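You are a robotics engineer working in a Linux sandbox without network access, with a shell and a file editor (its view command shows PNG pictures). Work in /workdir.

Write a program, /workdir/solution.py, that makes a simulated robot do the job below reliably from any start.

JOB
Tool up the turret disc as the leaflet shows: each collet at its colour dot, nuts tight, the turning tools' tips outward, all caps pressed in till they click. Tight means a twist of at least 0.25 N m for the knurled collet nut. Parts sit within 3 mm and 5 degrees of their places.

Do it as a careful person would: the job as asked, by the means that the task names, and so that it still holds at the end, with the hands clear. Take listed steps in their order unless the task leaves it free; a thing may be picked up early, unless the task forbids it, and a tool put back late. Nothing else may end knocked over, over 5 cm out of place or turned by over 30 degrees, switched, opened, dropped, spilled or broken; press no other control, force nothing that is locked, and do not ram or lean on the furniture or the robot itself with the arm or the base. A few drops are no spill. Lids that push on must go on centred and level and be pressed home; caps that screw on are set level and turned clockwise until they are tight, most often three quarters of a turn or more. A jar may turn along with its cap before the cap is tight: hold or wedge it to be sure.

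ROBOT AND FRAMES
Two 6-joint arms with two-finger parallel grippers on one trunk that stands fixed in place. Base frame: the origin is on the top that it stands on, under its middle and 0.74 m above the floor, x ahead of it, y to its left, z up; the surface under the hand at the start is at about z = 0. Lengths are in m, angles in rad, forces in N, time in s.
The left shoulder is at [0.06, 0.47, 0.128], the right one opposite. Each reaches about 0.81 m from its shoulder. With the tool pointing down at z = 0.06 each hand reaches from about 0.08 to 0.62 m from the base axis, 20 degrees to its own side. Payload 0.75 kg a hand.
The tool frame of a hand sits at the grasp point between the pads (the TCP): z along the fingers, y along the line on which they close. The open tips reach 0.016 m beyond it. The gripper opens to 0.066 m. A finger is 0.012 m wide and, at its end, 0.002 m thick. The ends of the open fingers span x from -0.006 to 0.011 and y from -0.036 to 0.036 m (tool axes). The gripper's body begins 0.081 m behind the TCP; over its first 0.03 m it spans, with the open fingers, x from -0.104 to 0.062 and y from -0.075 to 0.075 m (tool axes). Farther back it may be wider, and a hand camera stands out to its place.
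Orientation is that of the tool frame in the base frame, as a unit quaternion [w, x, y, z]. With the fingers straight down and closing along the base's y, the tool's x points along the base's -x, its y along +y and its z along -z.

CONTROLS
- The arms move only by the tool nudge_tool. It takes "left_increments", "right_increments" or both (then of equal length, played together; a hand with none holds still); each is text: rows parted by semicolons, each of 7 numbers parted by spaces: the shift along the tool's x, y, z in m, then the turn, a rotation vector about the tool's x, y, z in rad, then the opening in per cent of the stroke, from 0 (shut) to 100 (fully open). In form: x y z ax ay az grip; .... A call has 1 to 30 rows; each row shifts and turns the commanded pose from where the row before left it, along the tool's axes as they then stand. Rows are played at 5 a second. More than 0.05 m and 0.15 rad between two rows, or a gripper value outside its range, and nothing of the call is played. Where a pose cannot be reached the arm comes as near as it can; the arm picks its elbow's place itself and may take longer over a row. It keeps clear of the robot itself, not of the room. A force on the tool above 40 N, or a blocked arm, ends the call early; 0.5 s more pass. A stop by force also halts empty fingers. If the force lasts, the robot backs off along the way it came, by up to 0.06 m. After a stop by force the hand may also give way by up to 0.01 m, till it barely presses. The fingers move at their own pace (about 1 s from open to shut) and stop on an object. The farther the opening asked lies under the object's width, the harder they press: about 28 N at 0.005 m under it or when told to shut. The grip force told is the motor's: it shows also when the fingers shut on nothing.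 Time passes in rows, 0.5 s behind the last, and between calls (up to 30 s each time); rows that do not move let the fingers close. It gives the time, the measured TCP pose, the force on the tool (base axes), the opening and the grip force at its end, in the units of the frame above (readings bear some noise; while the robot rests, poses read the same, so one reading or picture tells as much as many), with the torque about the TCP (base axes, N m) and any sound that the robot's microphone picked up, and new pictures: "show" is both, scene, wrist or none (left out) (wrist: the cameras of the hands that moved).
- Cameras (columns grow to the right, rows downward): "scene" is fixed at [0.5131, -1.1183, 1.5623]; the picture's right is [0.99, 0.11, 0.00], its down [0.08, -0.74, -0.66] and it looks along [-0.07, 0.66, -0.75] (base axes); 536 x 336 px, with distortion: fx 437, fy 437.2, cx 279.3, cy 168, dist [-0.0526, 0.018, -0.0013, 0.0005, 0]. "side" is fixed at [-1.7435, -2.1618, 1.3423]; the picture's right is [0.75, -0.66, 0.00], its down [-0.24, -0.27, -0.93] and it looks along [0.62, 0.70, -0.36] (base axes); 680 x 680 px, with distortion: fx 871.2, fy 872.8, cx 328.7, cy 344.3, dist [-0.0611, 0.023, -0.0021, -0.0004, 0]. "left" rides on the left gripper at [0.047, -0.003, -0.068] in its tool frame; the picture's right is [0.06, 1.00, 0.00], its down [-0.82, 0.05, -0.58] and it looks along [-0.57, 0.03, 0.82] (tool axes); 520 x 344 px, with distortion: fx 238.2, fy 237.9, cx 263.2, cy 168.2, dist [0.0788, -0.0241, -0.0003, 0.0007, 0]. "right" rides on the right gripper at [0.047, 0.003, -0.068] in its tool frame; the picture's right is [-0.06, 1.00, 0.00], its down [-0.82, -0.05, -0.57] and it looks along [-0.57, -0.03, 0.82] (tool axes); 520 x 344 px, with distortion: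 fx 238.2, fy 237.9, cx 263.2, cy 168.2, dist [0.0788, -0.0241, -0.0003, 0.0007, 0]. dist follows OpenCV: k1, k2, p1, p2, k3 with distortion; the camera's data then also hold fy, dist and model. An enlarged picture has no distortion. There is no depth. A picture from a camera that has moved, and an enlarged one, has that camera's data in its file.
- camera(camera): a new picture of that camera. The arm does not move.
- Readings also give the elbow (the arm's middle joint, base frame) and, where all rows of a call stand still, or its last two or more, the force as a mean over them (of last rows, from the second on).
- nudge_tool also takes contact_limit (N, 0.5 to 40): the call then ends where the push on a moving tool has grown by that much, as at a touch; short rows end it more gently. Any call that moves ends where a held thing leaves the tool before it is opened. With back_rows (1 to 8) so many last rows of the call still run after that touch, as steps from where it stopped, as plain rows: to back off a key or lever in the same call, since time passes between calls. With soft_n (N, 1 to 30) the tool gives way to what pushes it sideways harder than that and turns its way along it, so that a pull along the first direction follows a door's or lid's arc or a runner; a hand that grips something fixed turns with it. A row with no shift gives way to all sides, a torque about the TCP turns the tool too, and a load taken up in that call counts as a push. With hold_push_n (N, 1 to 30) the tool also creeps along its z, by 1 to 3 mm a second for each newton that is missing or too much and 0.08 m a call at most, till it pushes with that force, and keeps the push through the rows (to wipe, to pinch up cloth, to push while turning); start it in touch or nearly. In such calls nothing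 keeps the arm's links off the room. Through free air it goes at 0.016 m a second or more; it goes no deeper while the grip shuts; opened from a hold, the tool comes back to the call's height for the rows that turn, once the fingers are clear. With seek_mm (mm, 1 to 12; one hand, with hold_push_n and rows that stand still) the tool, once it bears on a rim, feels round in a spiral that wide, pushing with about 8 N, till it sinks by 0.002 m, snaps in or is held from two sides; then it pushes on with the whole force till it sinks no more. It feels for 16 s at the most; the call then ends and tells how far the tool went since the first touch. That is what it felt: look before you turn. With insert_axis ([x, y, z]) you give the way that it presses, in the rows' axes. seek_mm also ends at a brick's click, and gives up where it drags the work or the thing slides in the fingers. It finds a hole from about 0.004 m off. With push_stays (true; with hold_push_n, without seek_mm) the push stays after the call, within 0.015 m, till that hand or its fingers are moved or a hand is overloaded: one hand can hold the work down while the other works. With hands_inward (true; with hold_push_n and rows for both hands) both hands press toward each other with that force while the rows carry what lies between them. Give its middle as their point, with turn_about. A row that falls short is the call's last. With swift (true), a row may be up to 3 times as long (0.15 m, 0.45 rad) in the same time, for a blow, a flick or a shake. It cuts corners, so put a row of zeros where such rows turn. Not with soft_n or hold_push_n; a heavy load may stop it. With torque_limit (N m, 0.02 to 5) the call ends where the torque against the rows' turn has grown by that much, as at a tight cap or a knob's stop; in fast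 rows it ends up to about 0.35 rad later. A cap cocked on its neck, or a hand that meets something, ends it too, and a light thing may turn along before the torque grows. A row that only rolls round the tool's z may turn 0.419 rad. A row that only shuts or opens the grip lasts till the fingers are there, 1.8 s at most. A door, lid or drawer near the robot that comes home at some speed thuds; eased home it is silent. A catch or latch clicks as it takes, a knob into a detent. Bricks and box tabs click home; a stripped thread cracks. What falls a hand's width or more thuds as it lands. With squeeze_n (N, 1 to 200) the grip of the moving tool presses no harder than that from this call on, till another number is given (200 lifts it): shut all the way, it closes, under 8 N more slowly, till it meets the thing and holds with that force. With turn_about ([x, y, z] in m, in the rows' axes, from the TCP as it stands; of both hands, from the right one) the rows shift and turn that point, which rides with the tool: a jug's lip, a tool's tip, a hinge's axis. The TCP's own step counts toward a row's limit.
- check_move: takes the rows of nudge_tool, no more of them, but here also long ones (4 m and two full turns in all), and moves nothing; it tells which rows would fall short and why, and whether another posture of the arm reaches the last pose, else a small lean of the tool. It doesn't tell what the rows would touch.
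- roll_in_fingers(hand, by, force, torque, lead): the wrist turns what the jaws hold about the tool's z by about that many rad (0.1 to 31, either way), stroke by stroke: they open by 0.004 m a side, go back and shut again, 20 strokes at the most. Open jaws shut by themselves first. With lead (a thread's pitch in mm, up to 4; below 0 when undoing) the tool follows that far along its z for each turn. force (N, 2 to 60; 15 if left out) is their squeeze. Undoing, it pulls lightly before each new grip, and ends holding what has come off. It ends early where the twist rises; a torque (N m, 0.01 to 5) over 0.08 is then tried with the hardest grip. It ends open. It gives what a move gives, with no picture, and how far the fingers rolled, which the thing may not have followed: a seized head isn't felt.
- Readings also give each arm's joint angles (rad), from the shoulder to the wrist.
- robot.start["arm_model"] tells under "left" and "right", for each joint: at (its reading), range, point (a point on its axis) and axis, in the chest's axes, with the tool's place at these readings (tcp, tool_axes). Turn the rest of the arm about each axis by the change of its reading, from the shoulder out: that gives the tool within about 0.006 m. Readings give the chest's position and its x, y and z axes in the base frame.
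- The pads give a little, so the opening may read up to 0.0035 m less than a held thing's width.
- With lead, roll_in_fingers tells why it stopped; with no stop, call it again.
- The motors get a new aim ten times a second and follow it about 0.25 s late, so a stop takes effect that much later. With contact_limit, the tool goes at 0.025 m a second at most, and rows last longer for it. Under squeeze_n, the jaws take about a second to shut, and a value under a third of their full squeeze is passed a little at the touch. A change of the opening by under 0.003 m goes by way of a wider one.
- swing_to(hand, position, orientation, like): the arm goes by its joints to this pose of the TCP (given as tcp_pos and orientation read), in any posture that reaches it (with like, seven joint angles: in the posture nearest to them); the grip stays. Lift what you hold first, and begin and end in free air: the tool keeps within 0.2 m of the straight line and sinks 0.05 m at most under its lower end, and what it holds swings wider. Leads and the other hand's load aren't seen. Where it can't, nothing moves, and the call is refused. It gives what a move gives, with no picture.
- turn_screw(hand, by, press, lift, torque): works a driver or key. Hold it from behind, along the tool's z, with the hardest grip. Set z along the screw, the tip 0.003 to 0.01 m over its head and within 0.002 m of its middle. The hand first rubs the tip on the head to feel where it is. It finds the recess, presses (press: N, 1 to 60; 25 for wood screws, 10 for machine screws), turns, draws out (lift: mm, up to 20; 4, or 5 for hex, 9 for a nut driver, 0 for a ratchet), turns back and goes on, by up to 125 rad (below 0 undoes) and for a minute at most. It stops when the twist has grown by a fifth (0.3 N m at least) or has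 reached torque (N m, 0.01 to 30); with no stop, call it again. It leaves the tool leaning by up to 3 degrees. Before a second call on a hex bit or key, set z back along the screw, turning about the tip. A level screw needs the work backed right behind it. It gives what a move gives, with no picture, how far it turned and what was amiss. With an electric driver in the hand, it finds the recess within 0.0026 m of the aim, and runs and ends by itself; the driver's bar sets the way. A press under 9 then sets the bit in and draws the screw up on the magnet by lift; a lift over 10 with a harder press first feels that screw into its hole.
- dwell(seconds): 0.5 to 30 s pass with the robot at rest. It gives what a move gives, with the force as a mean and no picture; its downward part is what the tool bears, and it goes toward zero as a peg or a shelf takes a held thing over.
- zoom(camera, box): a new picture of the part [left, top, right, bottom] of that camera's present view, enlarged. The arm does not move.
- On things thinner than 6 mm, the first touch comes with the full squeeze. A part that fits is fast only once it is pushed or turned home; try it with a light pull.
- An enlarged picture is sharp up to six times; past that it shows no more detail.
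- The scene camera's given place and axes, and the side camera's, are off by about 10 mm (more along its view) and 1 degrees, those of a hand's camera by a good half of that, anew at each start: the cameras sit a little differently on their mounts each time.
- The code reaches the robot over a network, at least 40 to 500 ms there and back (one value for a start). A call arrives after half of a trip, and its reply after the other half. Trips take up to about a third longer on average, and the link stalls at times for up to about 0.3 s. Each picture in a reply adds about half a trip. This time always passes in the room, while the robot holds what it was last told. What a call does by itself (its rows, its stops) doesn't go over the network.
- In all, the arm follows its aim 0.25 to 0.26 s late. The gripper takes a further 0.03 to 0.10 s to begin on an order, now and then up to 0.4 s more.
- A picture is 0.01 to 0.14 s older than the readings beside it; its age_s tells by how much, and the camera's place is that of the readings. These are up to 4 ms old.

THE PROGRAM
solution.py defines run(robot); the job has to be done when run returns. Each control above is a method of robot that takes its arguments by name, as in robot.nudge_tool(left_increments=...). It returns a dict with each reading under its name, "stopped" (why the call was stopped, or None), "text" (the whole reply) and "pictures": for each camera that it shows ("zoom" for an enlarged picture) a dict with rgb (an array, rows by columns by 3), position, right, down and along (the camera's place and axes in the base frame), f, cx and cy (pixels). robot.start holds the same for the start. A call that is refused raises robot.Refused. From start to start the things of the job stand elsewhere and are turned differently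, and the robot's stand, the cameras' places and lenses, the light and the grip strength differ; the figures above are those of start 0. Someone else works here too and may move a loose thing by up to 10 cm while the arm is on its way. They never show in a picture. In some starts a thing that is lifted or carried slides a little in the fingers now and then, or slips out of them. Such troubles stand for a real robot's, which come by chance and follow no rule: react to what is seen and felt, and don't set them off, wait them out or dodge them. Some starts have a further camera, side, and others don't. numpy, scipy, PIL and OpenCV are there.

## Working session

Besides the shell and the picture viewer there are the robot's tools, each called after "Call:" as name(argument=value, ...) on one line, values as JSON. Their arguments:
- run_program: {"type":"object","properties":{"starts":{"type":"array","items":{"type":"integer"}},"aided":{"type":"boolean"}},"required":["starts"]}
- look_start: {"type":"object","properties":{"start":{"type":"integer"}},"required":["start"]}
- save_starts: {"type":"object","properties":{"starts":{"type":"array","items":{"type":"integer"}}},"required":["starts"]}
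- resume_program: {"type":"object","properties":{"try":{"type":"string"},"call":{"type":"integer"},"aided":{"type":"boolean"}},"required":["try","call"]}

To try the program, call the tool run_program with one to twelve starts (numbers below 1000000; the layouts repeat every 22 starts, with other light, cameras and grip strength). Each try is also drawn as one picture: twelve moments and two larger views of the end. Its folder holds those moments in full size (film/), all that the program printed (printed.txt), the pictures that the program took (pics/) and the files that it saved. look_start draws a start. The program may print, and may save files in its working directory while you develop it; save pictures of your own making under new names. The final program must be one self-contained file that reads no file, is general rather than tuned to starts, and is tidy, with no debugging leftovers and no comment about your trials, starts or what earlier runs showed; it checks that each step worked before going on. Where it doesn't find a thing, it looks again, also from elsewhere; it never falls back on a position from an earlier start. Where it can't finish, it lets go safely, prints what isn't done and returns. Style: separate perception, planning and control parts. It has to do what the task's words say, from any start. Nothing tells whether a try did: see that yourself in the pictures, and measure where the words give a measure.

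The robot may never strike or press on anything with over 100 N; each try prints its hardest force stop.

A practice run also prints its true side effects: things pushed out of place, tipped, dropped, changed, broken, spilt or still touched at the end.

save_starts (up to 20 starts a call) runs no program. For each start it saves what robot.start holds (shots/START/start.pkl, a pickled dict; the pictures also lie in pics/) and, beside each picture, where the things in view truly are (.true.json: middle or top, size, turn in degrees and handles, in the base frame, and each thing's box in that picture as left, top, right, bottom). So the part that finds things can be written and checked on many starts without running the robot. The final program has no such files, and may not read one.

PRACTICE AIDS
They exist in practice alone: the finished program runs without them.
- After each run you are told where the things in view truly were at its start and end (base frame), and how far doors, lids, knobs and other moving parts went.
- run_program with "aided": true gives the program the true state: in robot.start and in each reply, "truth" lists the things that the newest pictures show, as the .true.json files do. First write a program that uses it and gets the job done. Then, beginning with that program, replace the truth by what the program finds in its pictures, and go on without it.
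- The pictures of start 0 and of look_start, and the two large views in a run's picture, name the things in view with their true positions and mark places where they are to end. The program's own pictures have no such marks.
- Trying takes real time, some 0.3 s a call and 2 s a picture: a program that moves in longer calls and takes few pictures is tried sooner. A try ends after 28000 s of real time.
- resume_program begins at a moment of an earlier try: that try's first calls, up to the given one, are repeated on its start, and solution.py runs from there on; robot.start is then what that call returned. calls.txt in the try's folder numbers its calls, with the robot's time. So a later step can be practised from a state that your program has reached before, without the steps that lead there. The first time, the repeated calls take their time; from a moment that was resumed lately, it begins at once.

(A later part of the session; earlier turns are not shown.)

```bash
cd /workdir; ls; wc -l src/*.py; ls tmp; cat tmp/mk.sh; ls runs
```

```text
__pycache__
pics
runs
shots
solution.py
src
start0
tmp
  275 src/a_geometry.py
  113 src/b_kinematics.py
  193 src/c_view.py
  189 src/d_catalogue.py
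   45 src/e_fitting.py
   55 src/f_calibration.py
   71 src/g_world.py
  168 src/h_search.py
   53 src/i_survey.py
   93 src/k_clearance.py
  121 src/l_grasps.py
   69 src/m_lookout.py
  171 src/p_arm.py
  112 src/q_scout.py
 1728 total
_all.py
allv.pkl
allv2.pkl
base.py
cal0.pkl
cal44.py
dev.py
devlog.py
discfit.py
discfit2.py
e1.py
e2.py
e3.py
e4.py
e5.py
err44.pkl
hand.pkl
jm.py
jm2.py
jm3.py
jm4.py
jm5.py
kin.py
lay.py
lg.py
lib.py
m0.png
m1.png
mk.sh
mo.py
mont.py
o1.txt
o2.txt
old_best_shift.py
parts.pkl
pfit.py
rect.py
res.py
sv.py
t1.py
t10.py
t11.py
t12.py
t13.py
t14.py
t2.py
t3.py
t4.py
t5.py
t6.py
t7.py
t8.py
t9.py
v.png
world110.pkl
world111.pkl
world112.pkl
world113.pkl
world114.pkl
world115.pkl
world116.pkl
world117.pkl
world118.pkl
world119.pkl
world120.pkl
world121.pkl
world122.pkl
world123.pkl
world124.pkl
world125.pkl
world126.pkl
world127.pkl
world128.pkl
world129.pkl
world130.pkl
world131.pkl
world132.pkl
world133.pkl
x.py
#!/bin/bash
# usage: mk.sh [extra.py]  -> solution.py = src/*.py (+ extra)
cd /workdir; python - "$@" <<'P'
import glob,sys
parts=[open(f).read().strip('\n') for f in sorted(glob.glob('src/*.py'))+sys.argv[1:]]
open('solution.py','w').write('\n\n\n'.join(parts)+'\n')
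P
python -m py_compile solution.py && wc -l solution.py
002_start0
003_start0
004_start0
005_start0
006_start0
007_start0
008_start0
009_start0
009_start22
009_start44
010_start44
011_start44
012_start110
012_start111
012_start112
012_start113
012_start114
012_start115
012_start116
012_start117
012_start118
012_start119
013_start120
013_start121
013_start122
013_start123
013_start124
013_start125
013_start126
013_start127
013_start128
013_start129
014_start0
014_start1
015_start130
015_start131
015_start132
015_start133
016_start112
016_start114
016_start117
016_start123
016_start125
016_start127
017_start0
018_start0
018_start1
```

```bash
cd /workdir; cat src/a_geometry.py src/b_kinematics.py src/c_view.py
```

```text
import copy
import itertools
import math
from functools import cached_property, lru_cache

import cv2
import numpy as np
from scipy.spatial import ConvexHull
from scipy.spatial.transform import Rotation

MM = 0.001
DEG = math.pi / 180
X_AXIS, Y_AXIS, UP = np.eye(3)
POINTING_DOWN = np.diag([-1.0, 1, -1, 1])


# =============================================================================
# Geometry
# =============================================================================

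def unit(v):
    v = np.asarray(v, float)
    return v / np.maximum(np.linalg.norm(v, axis=-1, keepdims=True), 1e-12)


def rot(vector):
    """Rotation matrix of a rotation vector."""
    return cv2.Rodrigues(np.asarray(vector, float))[0]


def rotvec(matrix):
    return Rotation.from_matrix(matrix).as_rotvec()


def pose(position=(0, 0, 0), axes=np.eye(3)):
    frame = np.eye(4)
    frame[:3, :3] = axes
    frame[:3, 3] = position
    return frame


def shift(x=0.0, y=0.0, z=0.0):
    return pose((x, y, z))


def turn(axis, angle):
    return pose(axes=rot(np.asarray(axis, float) * angle))


def twist(values):
    """Pose from a shift and a rotation vector."""
    return pose(values[:3], rot(values[3:6]))


def untwist(frame):
    return np.concatenate([frame[:3, 3], rotvec(frame[:3, :3])])


def inverse(frame):
    return pose(-frame[:3, :3].T @ frame[:3, 3], frame[:3, :3].T)


def adjoint(frame):
    """Takes a small twist given in the frame to the same motion given in its parent."""
    axes = frame[:3, :3]
    return np.block([[axes, np.cross(frame[:3, 3], axes, axisb=0, axisc=0)], [np.zeros((3, 3)), axes]])


def apply(frame, points):
    return np.asarray(points) @ frame[:3, :3].T + frame[:3, 3]


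def angle_between(a, b):
    return math.acos(np.clip(unit(a) @ unit(b), -1, 1))


def wrap(angle, period=2 * math.pi):
    return (angle + period / 2) % period - period / 2


def ramp(value, start, end):
    """0 up to start, then growing with the square to 1 at end."""
    return np.maximum((value - start) / (end - start), 0) ** 2


def blend(a, b, share):
    """The pose that lies a share of the way along the straight line from a to b."""
    return a @ twist(untwist(inverse(a) @ b) * share)


def swing(a, b):
    """Smallest rotation that takes direction a to direction b."""
    axis = np.cross(unit(a), unit(b))
    if np.linalg.norm(axis) < 1e-9:
        axis = np.cross(a, X_AXIS if abs(unit(a)[0]) < 0.9 else Y_AXIS)
    return rot(unit(axis) * angle_between(a, b))


def heading(frame):
    return math.atan2(frame[1, 0], frame[0, 0])


def rectangle(half_x, half_y, corner=0.0):
    """Anticlockwise outline, with its corners cut off if asked."""
    x, y, c = half_x, half_y, corner
    if not corner:
        return np.array([(x, y), (-x, y), (-x, -y), (x, -y)])
    return np.array([(x, y - c), (x - c, y), (c - x, y), (-x, y - c),
                     (-x, c - y), (c - x, -y), (x - c, -y), (x, c - y)])


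def regular(sides, apothem):
    angles = (np.arange(sides) + 0.5) * 2 * math.pi / sides
    return np.column_stack([np.cos(angles), np.sin(angles)]) * apothem / math.cos(math.pi / sides)


class Solid:
    """A convex piece of a body: its faces' planes, and points along its edges."""

    def __init__(self, corners, colour, spacing):
        hull = ConvexHull(corners)
        planes = np.unique(np.round(hull.equations, 6), axis=0)
        self.normals, self.offsets = planes[:, :3], -planes[:, 3]
        self.corners = corners[hull.vertices]
        self.colour = colour
        skin = [self.corners]
        for face, (ends, beside) in enumerate(zip(hull.simplices, hull.neighbors)):
            for k, other in enumerate(beside):
                if other > face and hull.equations[face, :3] @ hull.equations[other, :3] < 0.999:
                    a, b = corners[np.delete(ends, k)]
                    skin.append(np.linspace(a, b, int(np.linalg.norm(b - a) / spacing) + 2)[1:-1])
        self.skin = np.vstack(skin)


class Shape:
    """A body as convex solids plus points along the edges that a camera can see.

    The builders take millimetres; everything stored is in metres.
    """

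    def __init__(self, spacing=2.0):
        self.spacing = spacing
        self.edges = np.zeros((0, 13))   # point, tangent, the two faces' normals, weight
        self.cones = []                  # round faces, whose outline depends on the view
        self.solids = []
        self.colour = "steel"

    def in_colour(self, colour):
        """Set the colour of the solids that are added next."""
        self.colour = colour
        return self

    def _add(self, points, tangents, normal_a, normal_b, weight):
        columns = np.broadcast_arrays(points * MM, tangents, normal_a, normal_b)
        rows = np.hstack(columns + (np.full((len(points), 1), weight),))
        self.edges = np.vstack([self.edges, rows])

    def line(self, start, end, normal_a, normal_b, weight=1.0):
        start, end = np.asarray(start, float), np.asarray(end, float)
        count = max(1, round(np.linalg.norm(end - start) / self.spacing))
        steps = (np.arange(count)[:, None] + 0.5) / count
        self._add(start + steps * (end - start), unit(end - start), unit(normal_a), unit(normal_b), weight)
        return self

    def outline(self, corners, z, weight=1.0):
        """A polygon drawn on, or cut into, an upward face."""
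        for a, b in zip(corners, np.roll(corners, -1, axis=0)):
            self.line((*a, z), (*b, z), UP, UP, weight)
        return self

    def circle(self, radius, z, centre=(0, 0), faces=((0, 1), (0, 1)), weight=1.0):
        """A ring edge; faces gives the (radial, axial) normals on its two sides."""
        count = max(16, round(2 * math.pi * radius / self.spacing))
        angles = np.arange(count) * 2 * math.pi / count
        radial = np.column_stack([np.cos(angles), np.sin(angles), np.zeros(count)])
        normals = [unit(radial * out + UP * up) for out, up in faces]
        self._add(radial * radius + (*centre, z), np.cross(UP, radial), *normals, weight)
        return self

    def solid(self, corners):
        self.solids.append(Solid(np.asarray(corners, float) * MM, self.colour, 1.5 * self.spacing * MM))
        return self

    def box(self, xs, ys, zs):
        return self.solid(list(itertools.product(xs, ys, zs)))

    def prism(self, corners, bottom, top, weight=1.0, foot=1.0):
        corners = np.asarray(corners, float)
        following = np.roll(corners, -1, axis=0)
        sides = unit(np.cross(np.pad(following - corners, ((0, 0), (0, 1))), UP))
        for i, (a, b) in enumerate(zip(corners, following)):
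            self.line((*a, top), (*b, top), UP, sides[i], weight)
            if foot:
                self.line((*a, bottom), (*b, bottom), -UP, sides[i], weight * foot)
            self.line((*a, bottom), (*a, top), sides[i - 1], sides[i], weight)
        return self.solid([(*c, z) for c in corners for z in (bottom, top)])

    def lathe(self, profile, centre=(0, 0), weight=1.0):
        """A convex turned body; profile lists (radius, z) from the bottom up."""
        profile = np.asarray(profile, float)
        steps = np.diff(profile, axis=0)
        normals = np.vstack([(0, -1), unit(steps[:, ::-1] * (1, -1)), (0, 1)])
        for i, (radius, z) in enumerate(profile):
            self.circle(radius, z, centre, normals[i:i + 2], weight)
        for a, b, normal in zip(profile, profile[1:], normals[1:]):
            count = round(np.linalg.norm(b - a) / self.spacing)
            if count:
                along = a + (np.arange(count)[:, None] + 0.5) / count * (b - a)
                self.cones.append((along * MM, normal, np.array([*centre, 0]) * MM, weight))
        ring = regular(16, 0.99)
        return self.solid([(*(c * radius + centre), z) for radius, z in profile for c in ring])

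    @cached_property
    def corners(self):
        return np.vstack([solid.corners for solid in self.solids])

    @cached_property
    def skin(self):
        return np.vstack([solid.skin for solid in self.solids])

    @cached_property
    def bounds(self):
        return np.array([self.corners.min(axis=0), self.corners.max(axis=0)])

    @cached_property
    def middle(self):
        return self.bounds.mean(axis=0)

    @cached_property
    def radius(self):
        return np.linalg.norm(self.corners - self.middle, axis=1).max()

    def hides(self, points, eye, margin=0.0):
        """Whether the body, grown by margin, lies between the eye and each point."""
        rays = eye - points
        lengths = np.linalg.norm(rays, axis=1)
        rays = rays / lengths[:, None]
        hidden = np.zeros(len(points), bool)
        for solid in self.solids:
            slope = solid.normals @ rays.T
            slope[np.abs(slope) < 1e-9] = 1e-9
            reach = (solid.offsets[:, None] + margin - solid.normals @ points.T) / slope
            enter = np.where(slope < 0, reach, 0).max(axis=0, initial=0)
            leave = np.where(slope > 0, reach, lengths).min(axis=0)
            leave = np.minimum(leave, lengths)
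            hidden |= leave - enter > 1.5 * MM
        return hidden

    @cached_property
    def planes(self):
        """All solids' planes, padded to the same number for each."""
        most = max(len(solid.offsets) for solid in self.solids)
        return np.array([np.resize(np.column_stack([solid.normals, solid.offsets]), (most, 4)) for solid in self.solids])

    def distance_to(self, points):
        """About how far each point is from the body; negative inside."""
        return (self.planes[..., :3] @ points.T - self.planes[..., 3:]).max(axis=1).min(axis=0)

    def seen_from(self, eye):
        """Points, tangents and weights of the edges that are visible from the eye."""
        sight = unit(eye - self.edges[:, :3])
        facing = np.maximum((sight * self.edges[:, 6:9]).sum(1), (sight * self.edges[:, 9:12]).sum(1))
        rows = [self.edges[facing > 0.03][:, [0, 1, 2, 3, 4, 5, 12]]]
        for along, (out, up), centre, weight in self.cones:
            x, y, z = eye - centre
            radius, height = along[0]
            cosine = (out * radius - up * (z - height)) / (out * math.hypot(x, y) + 1e-12)
            if abs(cosine) < 1:
                for angle in math.atan2(y, x) + np.array([1, -1]) * math.acos(cosine):
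                    radial = np.array([math.cos(angle), math.sin(angle), 0])
                    points = centre + along[:, :1] * radial + along[:, 1:] * UP
                    rows.append(np.hstack([points, np.tile([*(out * UP - up * radial), weight], (len(points), 1))]))
        rows = np.vstack(rows)
        rows = rows[~self.hides(rows[:, :3], eye)]
        return rows[:, :3], rows[:, 3:6], rows[:, 6]
# =============================================================================
# Geometry: the arms
# =============================================================================

class Chain:
    """One arm's kinematics, and the calibration that turns readings into true poses."""

    # Joint offsets, joint sag per N m, then the camera's shift and turn on its mount.
    ERROR_SPREAD = np.array([1 * DEG, 0.5 * DEG, 0.5 * DEG, 3 * DEG, 2 * DEG, 3 * DEG]
                            + [0.001 * DEG, 0.05 * DEG, 0.1 * DEG, 0.3 * DEG, 0.3 * DEG, 0.3 * DEG]
                            + [4 * MM, 4 * MM, 8 * MM, 0.5 * DEG, 0.5 * DEG, 0.5 * DEG])

    def __init__(self, start, side):
        model = start["arm_model"][side]
        joints = [0, 1, 3, 4, 5, 6]
        points = np.array(model["point"])[joints] + start["chest position"]
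        mirror = math.copysign(1, model["axis"][0][2])
        self.side = side
        self.signs = np.array([mirror, 1, 1, mirror, 1, mirror])
        self.limits = np.sort(np.array(model["range"])[joints] * self.signs[:, None], axis=1)
        self.shoulder = points[1]
        self.upper = np.linalg.norm(points[2] - points[1])
        self.fore = np.linalg.norm(points[4] - points[2])
        self.hand = np.linalg.norm(np.add(model["tcp"], start["chest position"]) - points[4])
        elbow = points[2] - points[1]
        outward = rot(UP * mirror * model["at"][0]) @ X_AXIS
        self.crank = math.atan2(elbow @ outward, elbow[2]) - model["at"][1]
        self.mount = inverse(self.read_tool(start)) @ View(start["pictures"][side]).frame
        self.errors = np.zeros(len(self.ERROR_SPREAD))
        self.calibrated = False
        self.camera_gains = np.ones(3, np.float32)

    def read_tool(self, reply):
        w, x, y, z = reply[self.side + "_orientation"]
        return pose(reply[self.side + "_tcp_pos"], Rotation.from_quat([x, y, z, w]).as_matrix())

    def read_joints(self, reply):
        return np.delete(reply[self.side + "_joint angles"], 2) * self.signs

    def links(self, q):
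        """A point on each joint's axis, the axes, and the tool's pose."""
        yawed = rot(UP * q[0])
        elbow = self.shoulder + yawed @ rot(Y_AXIS * (q[1] + self.crank))[:, 2] * self.upper
        fore = yawed @ rot(Y_AXIS * (q[1] + q[2]))
        wrist = elbow + fore[:, 2] * self.fore
        rolled = fore @ rot(UP * q[3])
        tool = rolled @ rot(Y_AXIS * q[4]) @ rot(UP * q[5])
        points = np.array([self.shoulder, self.shoulder, elbow, wrist, wrist, wrist])
        axes = np.array([UP, yawed[:, 1], yawed[:, 1], fore[:, 2], rolled[:, 1], tool[:, 2]])
        return points, axes, pose(wrist + tool[:, 2] * self.hand, tool)

    def stretch(self, tools):
        """How far the wrist is from the shoulder, as a share of the straight arm."""
        wrists = tools[..., :3, 3] - tools[..., :3, 2] * self.hand - self.shoulder
        return np.linalg.norm(wrists, axis=-1) / (self.upper + self.fore)

    def joints_for(self, tools):
        """Joint angles for one or many poses, elbow up and wrist unflipped; the nearest if out of reach."""
        x, y, z = np.moveaxis(tools[..., :3, 3] - tools[..., :3, 2] * self.hand - self.shoulder, -1, 0)
        span = np.clip(self.stretch(tools), 0.02, 1 - 1e-6) * (self.upper + self.fore)
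        slope = np.arctan2(np.hypot(x, y), z)
        upper = slope - np.arccos((span ** 2 + self.upper ** 2 - self.fore ** 2) / (2 * span * self.upper))
        fore = slope + np.arccos((span ** 2 + self.fore ** 2 - self.upper ** 2) / (2 * span * self.fore))
        yaw = np.arctan2(y, x)
        across = np.stack([-np.sin(yaw), np.cos(yaw), 0 * yaw], axis=-1)
        along = np.stack([np.cos(yaw) * np.sin(fore), np.sin(yaw) * np.sin(fore), np.cos(fore)], axis=-1)
        wrist = np.stack([np.cross(across, along), across, along], axis=-2) @ tools[..., :3, :3]
        return np.stack([yaw, upper - self.crank, fore - upper + self.crank,
                         np.arctan2(wrist[..., 1, 2], wrist[..., 0, 2]), np.arccos(np.clip(wrist[..., 2, 2], -1, 1)),
                         np.arctan2(wrist[..., 2, 1], -wrist[..., 2, 0])], axis=-1)

    def strain(self, tools):
        """How awkward each pose is for the arm; infinite where it should not go."""
        q, stretch = self.joints_for(tools), self.stretch(tools)
        inside = ((q > self.limits[:, 0] + 0.12) & (q < self.limits[:, 1] - 0.12)).all(axis=-1)
        possible = inside & (stretch < 0.98) & (q[..., 4] > 14 * DEG) & (np.abs(q[..., 0]) < 2.2)
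        cost = (ramp(stretch, 0.91, 0.98) * 2 + ramp(q[..., 4], 40 * DEG, 14 * DEG) * 2
                + ramp(np.abs(q[..., 3]), 0.8, 2.9) * 2 + ramp(np.abs(q[..., 5]), 0.5, 2.9) * 0.6)
        return np.where(possible, cost, np.inf)

    def correction(self, q, errors):
        """The motion, in the base frame, from the pose that is read to the true one."""
        points, axes, tool = self.links(q)
        shoulder, elbow, wrist = points[1:4]
        centres = np.array([shoulder, 0.4 * shoulder + 0.6 * elbow, 0.65 * elbow + 0.35 * wrist,
                            0.15 * elbow + 0.85 * wrist, 0.75 * wrist + 0.25 * tool[:3, 3],
                            apply(tool, (-0.01, 0, -0.09))])
        weights = np.array([0, 7.7, 3.1, 4.0, 2.0, 6.4])
        carried = np.cumsum(weights[::-1])[::-1, None]
        moments = np.cumsum((centres * weights[:, None])[::-1], axis=0)[::-1] - points * carried
        torques = moments[:, 0] * axes[:, 1] - moments[:, 1] * axes[:, 0]
        motion = np.eye(4)
        for point, axis, angle in zip(points, axes, errors[:6] + errors[6:12] * torques):
            turned = rot(axis * angle)
            motion = motion @ pose(point - turned @ point, turned)
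        return motion

    def true_tool(self, read, q):
        return self.correction(q, self.errors) @ read

    def true_mount(self, errors=None):
        return self.mount @ twist((self.errors if errors is None else errors)[12:])

    def true_camera(self, read, q, errors=None):
        errors = self.errors if errors is None else errors
        return self.correction(q, errors) @ read @ twist(errors[12:])

    def reading_for(self, true):
        """The pose that must be read for the tool to be truly at the given one."""
        read = true
        for _ in range(3):
            read = inverse(self.correction(self.joints_for(read), self.errors)) @ true
        return read
# =============================================================================
# Perception: pictures and edge fitting
# =============================================================================

COLOURS = ["table", "grey", "white", "steel", "black", "red", "orange", "yellow", "gold", "green", "blue"]
TABLE_COLOUR = np.array([70, 112, 113], np.float32)


class View:
    """A picture with its lens; frame is the camera's pose (right, down, along)."""

    def __init__(self, picture):
        self.rgb = np.ascontiguousarray(picture["rgb"], np.uint8)
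        self.height, self.width = self.rgb.shape[:2]
        self.focal = np.array([picture["f"], picture.get("fy", picture["f"])], float)
        self.centre = np.array([picture["cx"], picture["cy"]], float)
        self.dist = np.array(picture.get("dist", np.zeros(5)), float)
        axes = np.column_stack([picture["right"], picture["down"], picture["along"]])
        self.frame = pose(picture["position"], Rotation.from_matrix(axes).as_matrix())
        self.blocked = np.zeros((self.height, self.width), bool)
        self.gains = np.ones(3, np.float32)

    @cached_property
    def tones(self):
        return cv2.GaussianBlur(np.log(self.rgb.astype(np.float32) + 25), (0, 0), 0.7)

    def project(self, points):
        """Pixels of points that are given in the camera's frame."""
        xy = points[..., :2] / np.maximum(points[..., 2:], 1e-3)
        x, y = xy[..., 0], xy[..., 1]
        k1, k2, p1, p2, _ = self.dist
        r2 = np.minimum(x * x + y * y, 2.5)
        scale = 1 + k1 * r2 + k2 * r2 * r2
        bent = np.stack([x * scale + 2 * p1 * x * y + p2 * (r2 + 2 * x * x),
                         y * scale + 2 * p2 * x * y + p1 * (r2 + 2 * y * y)], axis=-1)
        return bent * self.focal + self.centre

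    def pixels(self, points):
        return self.project(apply(inverse(self.frame), points))

    def rays(self, pixels):
        """Directions in the camera's frame, scaled to unit depth."""
        lens = np.array([[self.focal[0], 0, self.centre[0]], [0, self.focal[1], self.centre[1]], [0, 0, 1]])
        xy = cv2.undistortPoints(np.asarray(pixels, float).reshape(-1, 1, 2), lens, self.dist)[:, 0]
        return np.column_stack([xy, np.ones(len(xy))])

    def on_level(self, pixels, z):
        """Where the rays through the pixels meet the level plane at height z."""
        rays = self.rays(pixels) @ self.frame[:3, :3].T
        eye = self.frame[:3, 3]
        return eye + rays * ((z - eye[2]) / np.minimum(rays[:, 2], -1e-3))[:, None]

    def shows(self, pixels, border=2):
        u, v = np.rint(np.clip(pixels, -1e4, 1e4)).astype(int).T
        inside = (u >= border) & (v >= border) & (u < self.width - border) & (v < self.height - border)
        return inside & ~self.blocked[np.clip(v, 0, self.height - 1), np.clip(u, 0, self.width - 1)]

    @cached_property
    def grain(self):
        """The edge strength that plain surfaces show."""
        steps = np.linalg.norm(self.tones[::3, 2:] - self.tones[::3, :-2], axis=2)[~self.blocked[::3, 1:-1]] / 2
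        return max(0.008, 1.3 * np.median(steps))

    def edge_profiles(self, pixels, normals, reach):
        """Edge strength along each normal, from -reach to reach pixels."""
        steps = np.arange(-reach - 1, reach + 2)[None, :, None]
        total = 0
        for aside in (-1.2, 0, 1.2):
            spots = pixels[:, None] + steps * normals[:, None] + aside * (normals[:, ::-1] * (1, -1))[:, None]
            total = total + cv2.remap(self.tones, spots.astype(np.float32), None, cv2.INTER_LINEAR,
                                      borderMode=cv2.BORDER_REPLICATE)
        return np.linalg.norm(total[:, 2:] - total[:, :-2], axis=2) / 6

    @cached_property
    def edge_maps(self):
        """For each of eight directions, how surely an edge runs that way near each pixel."""
        smooth = cv2.GaussianBlur(self.tones, (0, 0), 0.7)
        blur = max(1.0, self.focal[0] / 300)
        dx, dy = cv2.Sobel(smooth, -1, 1, 0) / 8, cv2.Sobel(smooth, -1, 0, 1) / 8
        xx, yy, xy = (dx * dx).sum(2), (dy * dy).sum(2), (dx * dy).sum(2)
        strength = np.sqrt(xx + yy)
        direction = 0.5 * np.arctan2(2 * xy, xx - yy)
        floor = 1.3 * self.grain
        quality = np.clip((strength - floor) / (strength + floor), 0, 1) * ~self.blocked
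        return np.array([cv2.GaussianBlur(quality * np.cos(direction - k * math.pi / 8) ** 8, (0, 0), blur) * blur ** 0.7
                         for k in range(8)], np.float32)

    def box_round(self, pixels, most_zoom):
        """A part of the picture, of its own proportions, that holds the pixels."""
        size = np.array([self.width, self.height])
        low, high = pixels.min(axis=0) - 4, pixels.max(axis=0) + 4
        span = size * np.clip(((high - low) / size).max(), 1 / most_zoom, 1)
        corner = np.clip((low + high - span) / 2, 0, size - span)
        return [int(value) for value in (*corner, *(corner + span))]

    def silhouette(self, solid, frame):
        """Corner pixels of the area that a solid covers, or None if it is out of sight."""
        spots = apply(inverse(self.frame) @ frame, solid.skin)
        spots = spots[np.abs(spots[:, :2]).max(axis=1) < 3 * spots[:, 2]]
        return cv2.convexHull(np.rint(self.project(spots)).astype(np.int32)) if len(spots) > 2 else None

    def paint(self, bodies):
        """A picture of the colour numbers that these (shape, pose) would show; 0 where there is none."""
        canvas = np.zeros((self.height, self.width), np.uint8)
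        for shape, frame in bodies:
            eye = apply(inverse(frame), self.frame[:3, 3])
            for solid in sorted(shape.solids, key=lambda s: -(s.normals @ eye - s.offsets).max()):
                corners = self.silhouette(solid, frame)
                if corners is not None:
                    cv2.fillConvexPoly(canvas, corners, COLOURS.index(solid.colour))
        return canvas

    def table_colour(self):
        hue, saturation, value = cv2.split(cv2.cvtColor(self.rgb, cv2.COLOR_RGB2HSV))
        return self.rgb[(abs(hue - 90.0) < 12) & (saturation > 60) & (value > 50) & ~self.blocked]

    @cached_property
    def colours(self):
        """For each colour's name, the pixels that may be of that colour."""
        rgb = cv2.GaussianBlur(self.rgb, (0, 0), 0.7) * self.gains
        hsv = cv2.cvtColor(np.clip(rgb, 0, 255).astype(np.uint8), cv2.COLOR_RGB2HSV)
        hue, saturation, value = cv2.split(hsv)
        table = (hue > 80) & (hue < 99) & (saturation > 62) & (value > 38)
        pale = saturation < 62
        yellow = (hue > 16) & (hue < 36) & (saturation > 110) & (value > 45)
        return {"table": table, "yellow": yellow, "gold": yellow,
                "red": ((hue < 6) | (hue > 172)) & (saturation > 110) & (value > 60),
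                "orange": (hue >= 6) & (hue <= 16) & (saturation > 140) & (value > 80),
                "green": (hue > 54) & (hue < 78) & (saturation > 95) & (value > 45),
                "blue": (hue > 101) & (hue < 125) & (saturation > 105) & (value > 55),
                "black": ~table & (value < 92) & ((saturation < 105) | (value < 45)),
                "white": pale & (value > 125), "grey": pale & (value > 55), "steel": pale & (value > 55)}


class HandView(View):
    """A hand camera's picture, placed by the arm's calibration, with the fingers masked out."""

    def __init__(self, picture, chain, reply):
        super().__init__(picture)
        self.chain = chain
        self.read_frame = self.frame
        self.joints = chain.read_joints(reply)
        self.gap = reply[chain.side + "_finger_gap"]
        self.relocate()

    def relocate(self):
        self.frame = self.chain.true_camera(self.read_frame, self.joints)
        self.gains = self.chain.camera_gains
        fingers = self.paint([(finger_shape(round(self.gap / MM, 1)), self.frame @ inverse(self.chain.true_mount()))])
        margin = int(self.focal[0] / (110 if self.chain.calibrated else 22))
        self.blocked = cv2.dilate(fingers, np.ones((2 * margin + 1, 2 * margin + 1))) > 0
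        self.__dict__.pop("colours", None)


def outline_in(view, shape, in_camera, others=()):
    """The shape's visible edge points with their pixels, picture normals and weights.

    others lists (shape, pose in the camera) of things that may stand in the way.
    """
    points, tangents, weights = shape.seen_from(inverse(in_camera)[:3, 3])
    spots = apply(in_camera, points)
    pixels = view.project(spots)
    steps = view.project(apply(in_camera, points + tangents * 1e-4)) - pixels
    keep = view.shows(pixels) & (spots[:, 2] > 0.01)
    middle = apply(in_camera, shape.middle)
    for other, frame in others:
        centre = apply(frame, other.middle)
        nearest = middle * np.clip(centre @ middle / (middle @ middle), 0, 1)
        if np.linalg.norm(centre - nearest) < other.radius + shape.radius:
            back = inverse(frame)
            keep[keep] = ~other.hides(apply(back, spots[keep]), back[:3, 3])
    return points[keep], pixels[keep], unit(steps[keep, ::-1] * (1, -1)), weights[keep]


def match_edges(view, shape, in_camera, reach, others=()):
    """For each visible edge point, the picture's best edge within reach pixels.

    Returns the points, their normals, the matched pixels, the matches' weights
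    and the points' own weights.
    """
    points, pixels, normals, weights = outline_in(view, shape, in_camera, others)
    if not len(points):
        return points, normals, pixels, weights, weights
    reach = max(2, int(round(reach)))
    strength = view.edge_profiles(pixels, normals, reach + 1)
    left, middle, right = strength[:, :-2], strength[:, 1:-1], strength[:, 2:]
    offsets = np.arange(-reach, reach + 1)
    quality = np.clip((middle - view.grain) / (middle + view.grain), 0, 1) * ((middle >= left) & (middle > right))
    best = np.argmax(quality * np.exp(-0.5 * (offsets / (0.7 * reach)) ** 2), axis=1)
    pick = np.arange(len(points)), best
    fine = 0.5 * (left - right)[pick] / np.minimum((left - 2 * middle + right)[pick], -1e-6)
    found = pixels + normals * (offsets[best] + np.clip(fine, -0.5, 0.5))[:, None]
    return points, normals, found, weights * quality[pick] * view.shows(found), weights
```

```bash
cd /workdir; cat src/d_catalogue.py src/e_fitting.py
```

```text
# =============================================================================
# The job's things (sizes in millimetres, each part from its foot up)
# =============================================================================

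HUB_HEIGHT = 8.5
DISC_LEVEL = 59.8
COLLET_STATIONS = {"red": 2, "yellow": 4, "green": 7}


def station(number, radius=101.7, height=0.0):
    """A station's place on the disc's face, with x pointing outward."""
    return turn(UP, (number - 1) * 45 * DEG) @ shift(radius * MM, 0, height * MM)


def dot(colour):
    return station(COLLET_STATIONS[colour], 46, HUB_HEIGHT)


def disc_shape():
    shape = Shape(4.0).in_colour("grey").prism(regular(8, 133.2), -40, 0, foot=0)
    shape.prism(regular(8, 78), 0, HUB_HEIGHT, foot=0).circle(21, HUB_HEIGHT)
    shape.spacing = 2.5
    for number in range(1, 9):
        shape.circle(10.2, 0, station(number)[:2, 3] / MM)
    for colour in COLLET_STATIONS:
        shape.circle(8.6, HUB_HEIGHT, dot(colour)[:2, 3] / MM, weight=2)
    return shape


def plate_shape():
    shape = Shape(4.0).in_colour("white").prism(rectangle(78.6, 118.9), -36.5, 0, foot=0.3)
    for centre in itertools.product((-42.1, 42.1), (-82.2, 0, 82.2)):
        shape.circle(10.5, 0, centre)
    return shape


def leaflet_shape():
    shape, face = Shape(8.0).in_colour("white"), (-260, 0, 143)
    corners = np.array([(0, -210, 0), (0, 210, 0), (143, 210, 260), (143, -210, 260)])
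    for a, b in zip(corners, np.roll(corners, -1, axis=0)):
        shape.line(a, b, face, face)
    return shape.solid([*corners, (195, -210, 0), (195, 210, 0)])


def mast_shape():
    shape = Shape(6.0).in_colour("grey").lathe([(52, 0), (52, 45)]).in_colour("black").lathe([(45, 45), (34, 115)])
    return shape.solid([(x + back, y, z) for back, z, size in ((0, 100, 22), (-190, 700, 60)) for x, y in regular(8, size)])


def arm_base_shape():
    shape = Shape(5.0).in_colour("black").prism(regular(8, 100), 0, 8).lathe([(66, 8), (63, 80)])
    return shape.lathe([(52, 80), (45, 150)]).box((-185, -60), (-55, 55), (0, 62))


PAD_X = 3.0 * MM
TIP_Z = 16.0 * MM


@lru_cache(maxsize=None)
def finger_shape(gap):
    """Both fingers in the tool's frame; the edges are those that the camera sees of open ones."""
    shape = Shape(2.0).in_colour("black")
    tip = [(8.1, 0, 16), (8.1, 1.7, 16), (-1.7, 0, 16), (-1.7, 1.7, 16)]
    middle = [(18.9, 3, -29), (18.9, 15.2, -29), (-9.5, 0, -29), (-9.5, 14, -29)]
    root = [(26, 4, -68), (26, 21, -68), (-16, 0, -68), (-16, 21, -68)]
    for side in (1, -1):
        a, b, c = ((np.array(ring) + (0, gap / 2, 0)) * (1, side, 1) for ring in (tip, middle, root))
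        shape.line(a[1], b[1], -UP, -UP).line(a[2], b[2], -UP, -UP)
        shape.line(a[0], a[2], -UP, -UP, 4).line(a[0], a[1], -UP, -UP, 4)
        shape.solid([*a, *b]).solid([*b, *c])
    return shape


@lru_cache(maxsize=None)
def hand_shape(gap):
    """The whole hand, its body a little larger than it is."""
    shape = Shape(5.0).box((-26, 33), (-79, 79), (-109, -66)).box((20, 66), (-22, 22), (-100, -61))
    shape.box((-119, -50), (-31, 31), (-146, -84)).box((-60, 39), (-39, 39), (-235, -95))
    shape.solids += finger_shape(gap).solids
    return shape


def cap_shape(colour, stem, neck, head, top, bevel):
    shape = Shape(2.0).in_colour(colour).lathe([(stem, 0), (stem, neck)])
    return shape.lathe([(head, neck), (head, top - bevel), (head - bevel, top)])


def holder_shape(colour):
    shape = Shape(2.5).lathe([(9, 0), (9, 32)], weight=0.5)
    return shape.in_colour(colour).prism(rectangle(23, 23, 2.8), 32, 50)


def collet_shape(colour, mouth):
    shape = Shape(1.5).lathe([(9.8, 0), (12.4, 23.8)], weight=0.5)
    return shape.in_colour(colour).lathe([(12.4, 23.8), (12.4, 34), (11.4, 35)]).circle(mouth, 35)


def drill_shape(colour, radius, length, point):
    shape = Shape(2.0).in_colour(colour).lathe([(radius, 0), (radius, length - point)])
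    return shape.solid([(x, y, length - point) for x, y in regular(8, radius * 0.9)] + [(0, 0, length)])


def nut_shape():
    shape = Shape(2.0).in_colour("black").lathe([(20.4, 0), (20.4, 26)])
    return shape.circle(8.4, 26).circle(16, 0, faces=((0, -1), (0, -1)))


def turning_tool_shape(colour, insert):
    shape = Shape(1.5).in_colour(colour).prism(rectangle(5.9, 5.9), 0, 54)
    shape.prism(rectangle(9.8, 5.9) + (3.9, 0), 54, 65.5)
    return shape.in_colour("gold").prism(insert, 65.5, 70)


class Band:
    """A stretch of a part's axis that the fingers can take: round, or flat on `sides` sides."""

    def __init__(self, bottom, top, width, sides=0):
        self.bottom, self.top, self.width, self.sides = bottom, top, width, sides


class Kind:
    """A sort of thing.

    symmetry is how often it looks the same in a turn about its axis (0: always).
    rests lists the (tilt, spin) in degrees at which it can lie on a level surface.
    """

    def __init__(self, name, shape, colour, symmetry, rests=((0, 0),), bands=(), level=None):
        self.name, self.shape, self.colour, self.symmetry, self.bands = name, shape, colour, symmetry, bands
        self.rests = []
        for tilt, spin in rests:
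            tipped = turn(Y_AXIS, tilt * DEG) @ turn(UP, spin * DEG)
            x, y, _ = apply(tipped, shape.middle)
            height = -apply(tipped, shape.corners)[:, 2].min() if level is None else level
            self.rests.append(shift(-x, -y, height) @ tipped)
        self.level = self.rests[0][2, 3]

    def twins(self, frame):
        """The poses that look the same as the given one."""
        count = self.symmetry or 24
        return np.array([frame @ turn(UP, 2 * math.pi * k / count) for k in range(count)])

    def headings(self, rest, step):
        """The turns about the vertical that give different looks to a resting pose."""
        upright = abs(rest[2, 2]) > 0.99
        if upright and not self.symmetry:
            return [0.0]
        return np.arange(0, 2 * math.pi / (self.symmetry if upright else 1) - 1e-6, step)


def tilts(*angles):
    return [(angle, 0) for angle in angles]


DISC = Kind("disc", disc_shape(), "grey", 1, level=DISC_LEVEL * MM)
PLATE = Kind("plate", plate_shape(), "white", 2)
RACK = Kind("rack", Shape(3.0).in_colour("white").prism(rectangle(60.1, 117.9), -29, 0, foot=0.3), "white", 2)
LEAFLET = Kind("leaflet", leaflet_shape(), "white", 1)
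MAST = Kind("mast", mast_shape(), "black", 1)
ARM_BASE = Kind("arm base", arm_base_shape(), "black", 1)

BLUE_CAP = Kind("blue cap", cap_shape("blue", 9, 13.5, 16, 24, 1.5), "blue", 0,
                tilts(0, 62.6, 90, 180), [Band(13.5, 22.5, 32)])
ORANGE_CAP = Kind("orange cap", cap_shape("orange", 19.9, 10.4, 26, 22.8, 2), "orange", 0,
                  tilts(0, 60, 90, 180), [Band(10.4, 21, 52)])
COLLET_HOLDER = Kind("collet holder", holder_shape("steel").lathe([(15.3, 50), (15.3, 74)]).circle(12.6, 74), "steel", 4,
                     tilts(0, 66.4, 90, 108, 180), [Band(32, 50, 46, 4), Band(50, 73, 30.6)])
TURNING_HOLDER = Kind("turning holder", holder_shape("black").prism(rectangle(16, 16), 50, 74).outline(rectangle(7.2, 7.2), 74),
                      "black", 4, tilts(0, 66.4, 90, 106, 180), [Band(32, 50, 46, 4), Band(50, 74, 32, 4)])
COLLETS = {colour: Kind(colour + " collet", collet_shape(colour, mouth), colour, 0, tilts(0, 86, 180), [Band(22, 34, 24.8)])
           for colour, mouth in (("red", 5.1), ("yellow", 6.1), ("green", 7.1))}
SPOT_DRILL = Kind("spot drill", drill_shape("gold", 4, 66, 4), "gold", 0, tilts(0, 90), [Band(0, 62, 8)])
TWIST_DRILL = Kind("twist drill", drill_shape("black", 5, 76, 3), "black", 0, tilts(0, 90), [Band(0, 73, 10)])
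REAMER = Kind("reamer", drill_shape("steel", 6, 74, 1), "steel", 0, tilts(0, 90), [Band(0, 73, 12)])
NUT = Kind("nut", nut_shape(), "black", 0, tilts(0, 90, 180), [Band(0, 25, 41.5)])
TOOL_RESTS = [(0, 0), (90, 90), (90, -90), (90, 180), (76, 0)]
TOOL_BANDS = [Band(0, 65, 11.8, 4)]
FACING_TOOL = Kind("facing tool", turning_tool_shape("black", [(23, 0), (11, 6), (-1, 0), (11, -6)]), "black", 1,
                   TOOL_RESTS, TOOL_BANDS)
THREADING_TOOL = Kind("threading tool", turning_tool_shape("steel", [(22, 0), (7, 6), (7, -6)]), "steel", 1,
                      TOOL_RESTS, TOOL_BANDS)

# Where the rack holds each thing's foot, in the rack's frame.
RACK_SLOTS = {kind: shift(x * MM, y * MM, z * MM) @ turn(UP, math.pi) for kind, (x, y, z) in {
    COLLETS["red"]: (-33, 75, -9), COLLETS["yellow"]: (-33, 0, -9), COLLETS["green"]: (-33, -75, -9),
    SPOT_DRILL: (32.5, 96, -25), TWIST_DRILL: (32.5, 48, -25), REAMER: (32.5, 0, -25),
    FACING_TOOL: (32.5, -48, -25), THREADING_TOOL: (32.5, -96, -25)}.items()}

LOOSE_PARTS = [ORANGE_CAP] + [BLUE_CAP] * 3 + [COLLET_HOLDER] * 3 + [TURNING_HOLDER] * 2 + [NUT] * 3
class Fit:
    """A pose found from pictures: how well the edges bear it out, and how well it is pinned down."""

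    def __init__(self, frame, support, seen, information):
        self.frame = frame
        self.support = support           # share of the visible edges that were found
        self.seen = seen                 # how many edge points were in view
        self.information = information   # on a twist in the body's own frame


def fit_pose(shape, frame, views, reaches, spread, axes=np.eye(3), others=(), prior=None):
    """Refine a pose so that the shape's edges lie on those of the pictures.

    reaches gives each round's search distance in metres. spread is how far the pose may
    be from the prior, as three shifts of its middle and three turns along the given axes.
    """
    prior = frame if prior is None else prior
    to_hinge = adjoint(inverse(pose(shape.middle, prior[:3, :3].T @ axes)))
    stiffness = to_hinge.T @ np.diag(1 / np.square(spread)) @ to_hinge
    sights = [(view, inverse(view.frame)) for view in views]
    for reach in reaches:
        matches, seen = [], 0.0
        for view, into in sights:
            local = into @ frame
            pixels = max(2.0, reach * view.focal[0] / max(apply(local, shape.middle)[2], 0.03))
            *match, weights = match_edges(view, shape, local, pixels, [(s, into @ f) for s, f in others])
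            matches.append((view, into, pixels, *match))
            seen += weights.sum()
        for _ in range(2):
            information, pull, found = np.zeros((6, 6)), np.zeros(6), 0.0
            for view, into, pixels, points, normals, targets, weights in matches:
                local = into @ frame
                spots = apply(local, points)
                misses = ((view.project(spots) - targets) * normals).sum(1)
                slopes = np.column_stack([normals, -(normals * spots[:, :2]).sum(1) / spots[:, 2]])
                slopes = (slopes * view.focal[0] / spots[:, 2:]) @ local[:3, :3]
                slopes = np.hstack([slopes, np.cross(points, slopes)])
                trust = weights / (1 + (misses / (0.45 * pixels)) ** 2) ** 2
                noise = max(1.5, 0.6 * pixels) ** 2
                information += slopes.T @ (slopes * trust[:, None]) / noise
                pull += slopes.T @ (trust * misses) / noise
                found += trust.sum()
            pull += stiffness @ untwist(inverse(prior) @ frame)
            frame = frame @ twist(-np.linalg.solve(information + stiffness, pull))
    return Fit(frame, found / max(seen, 1e-6), seen, information)
```

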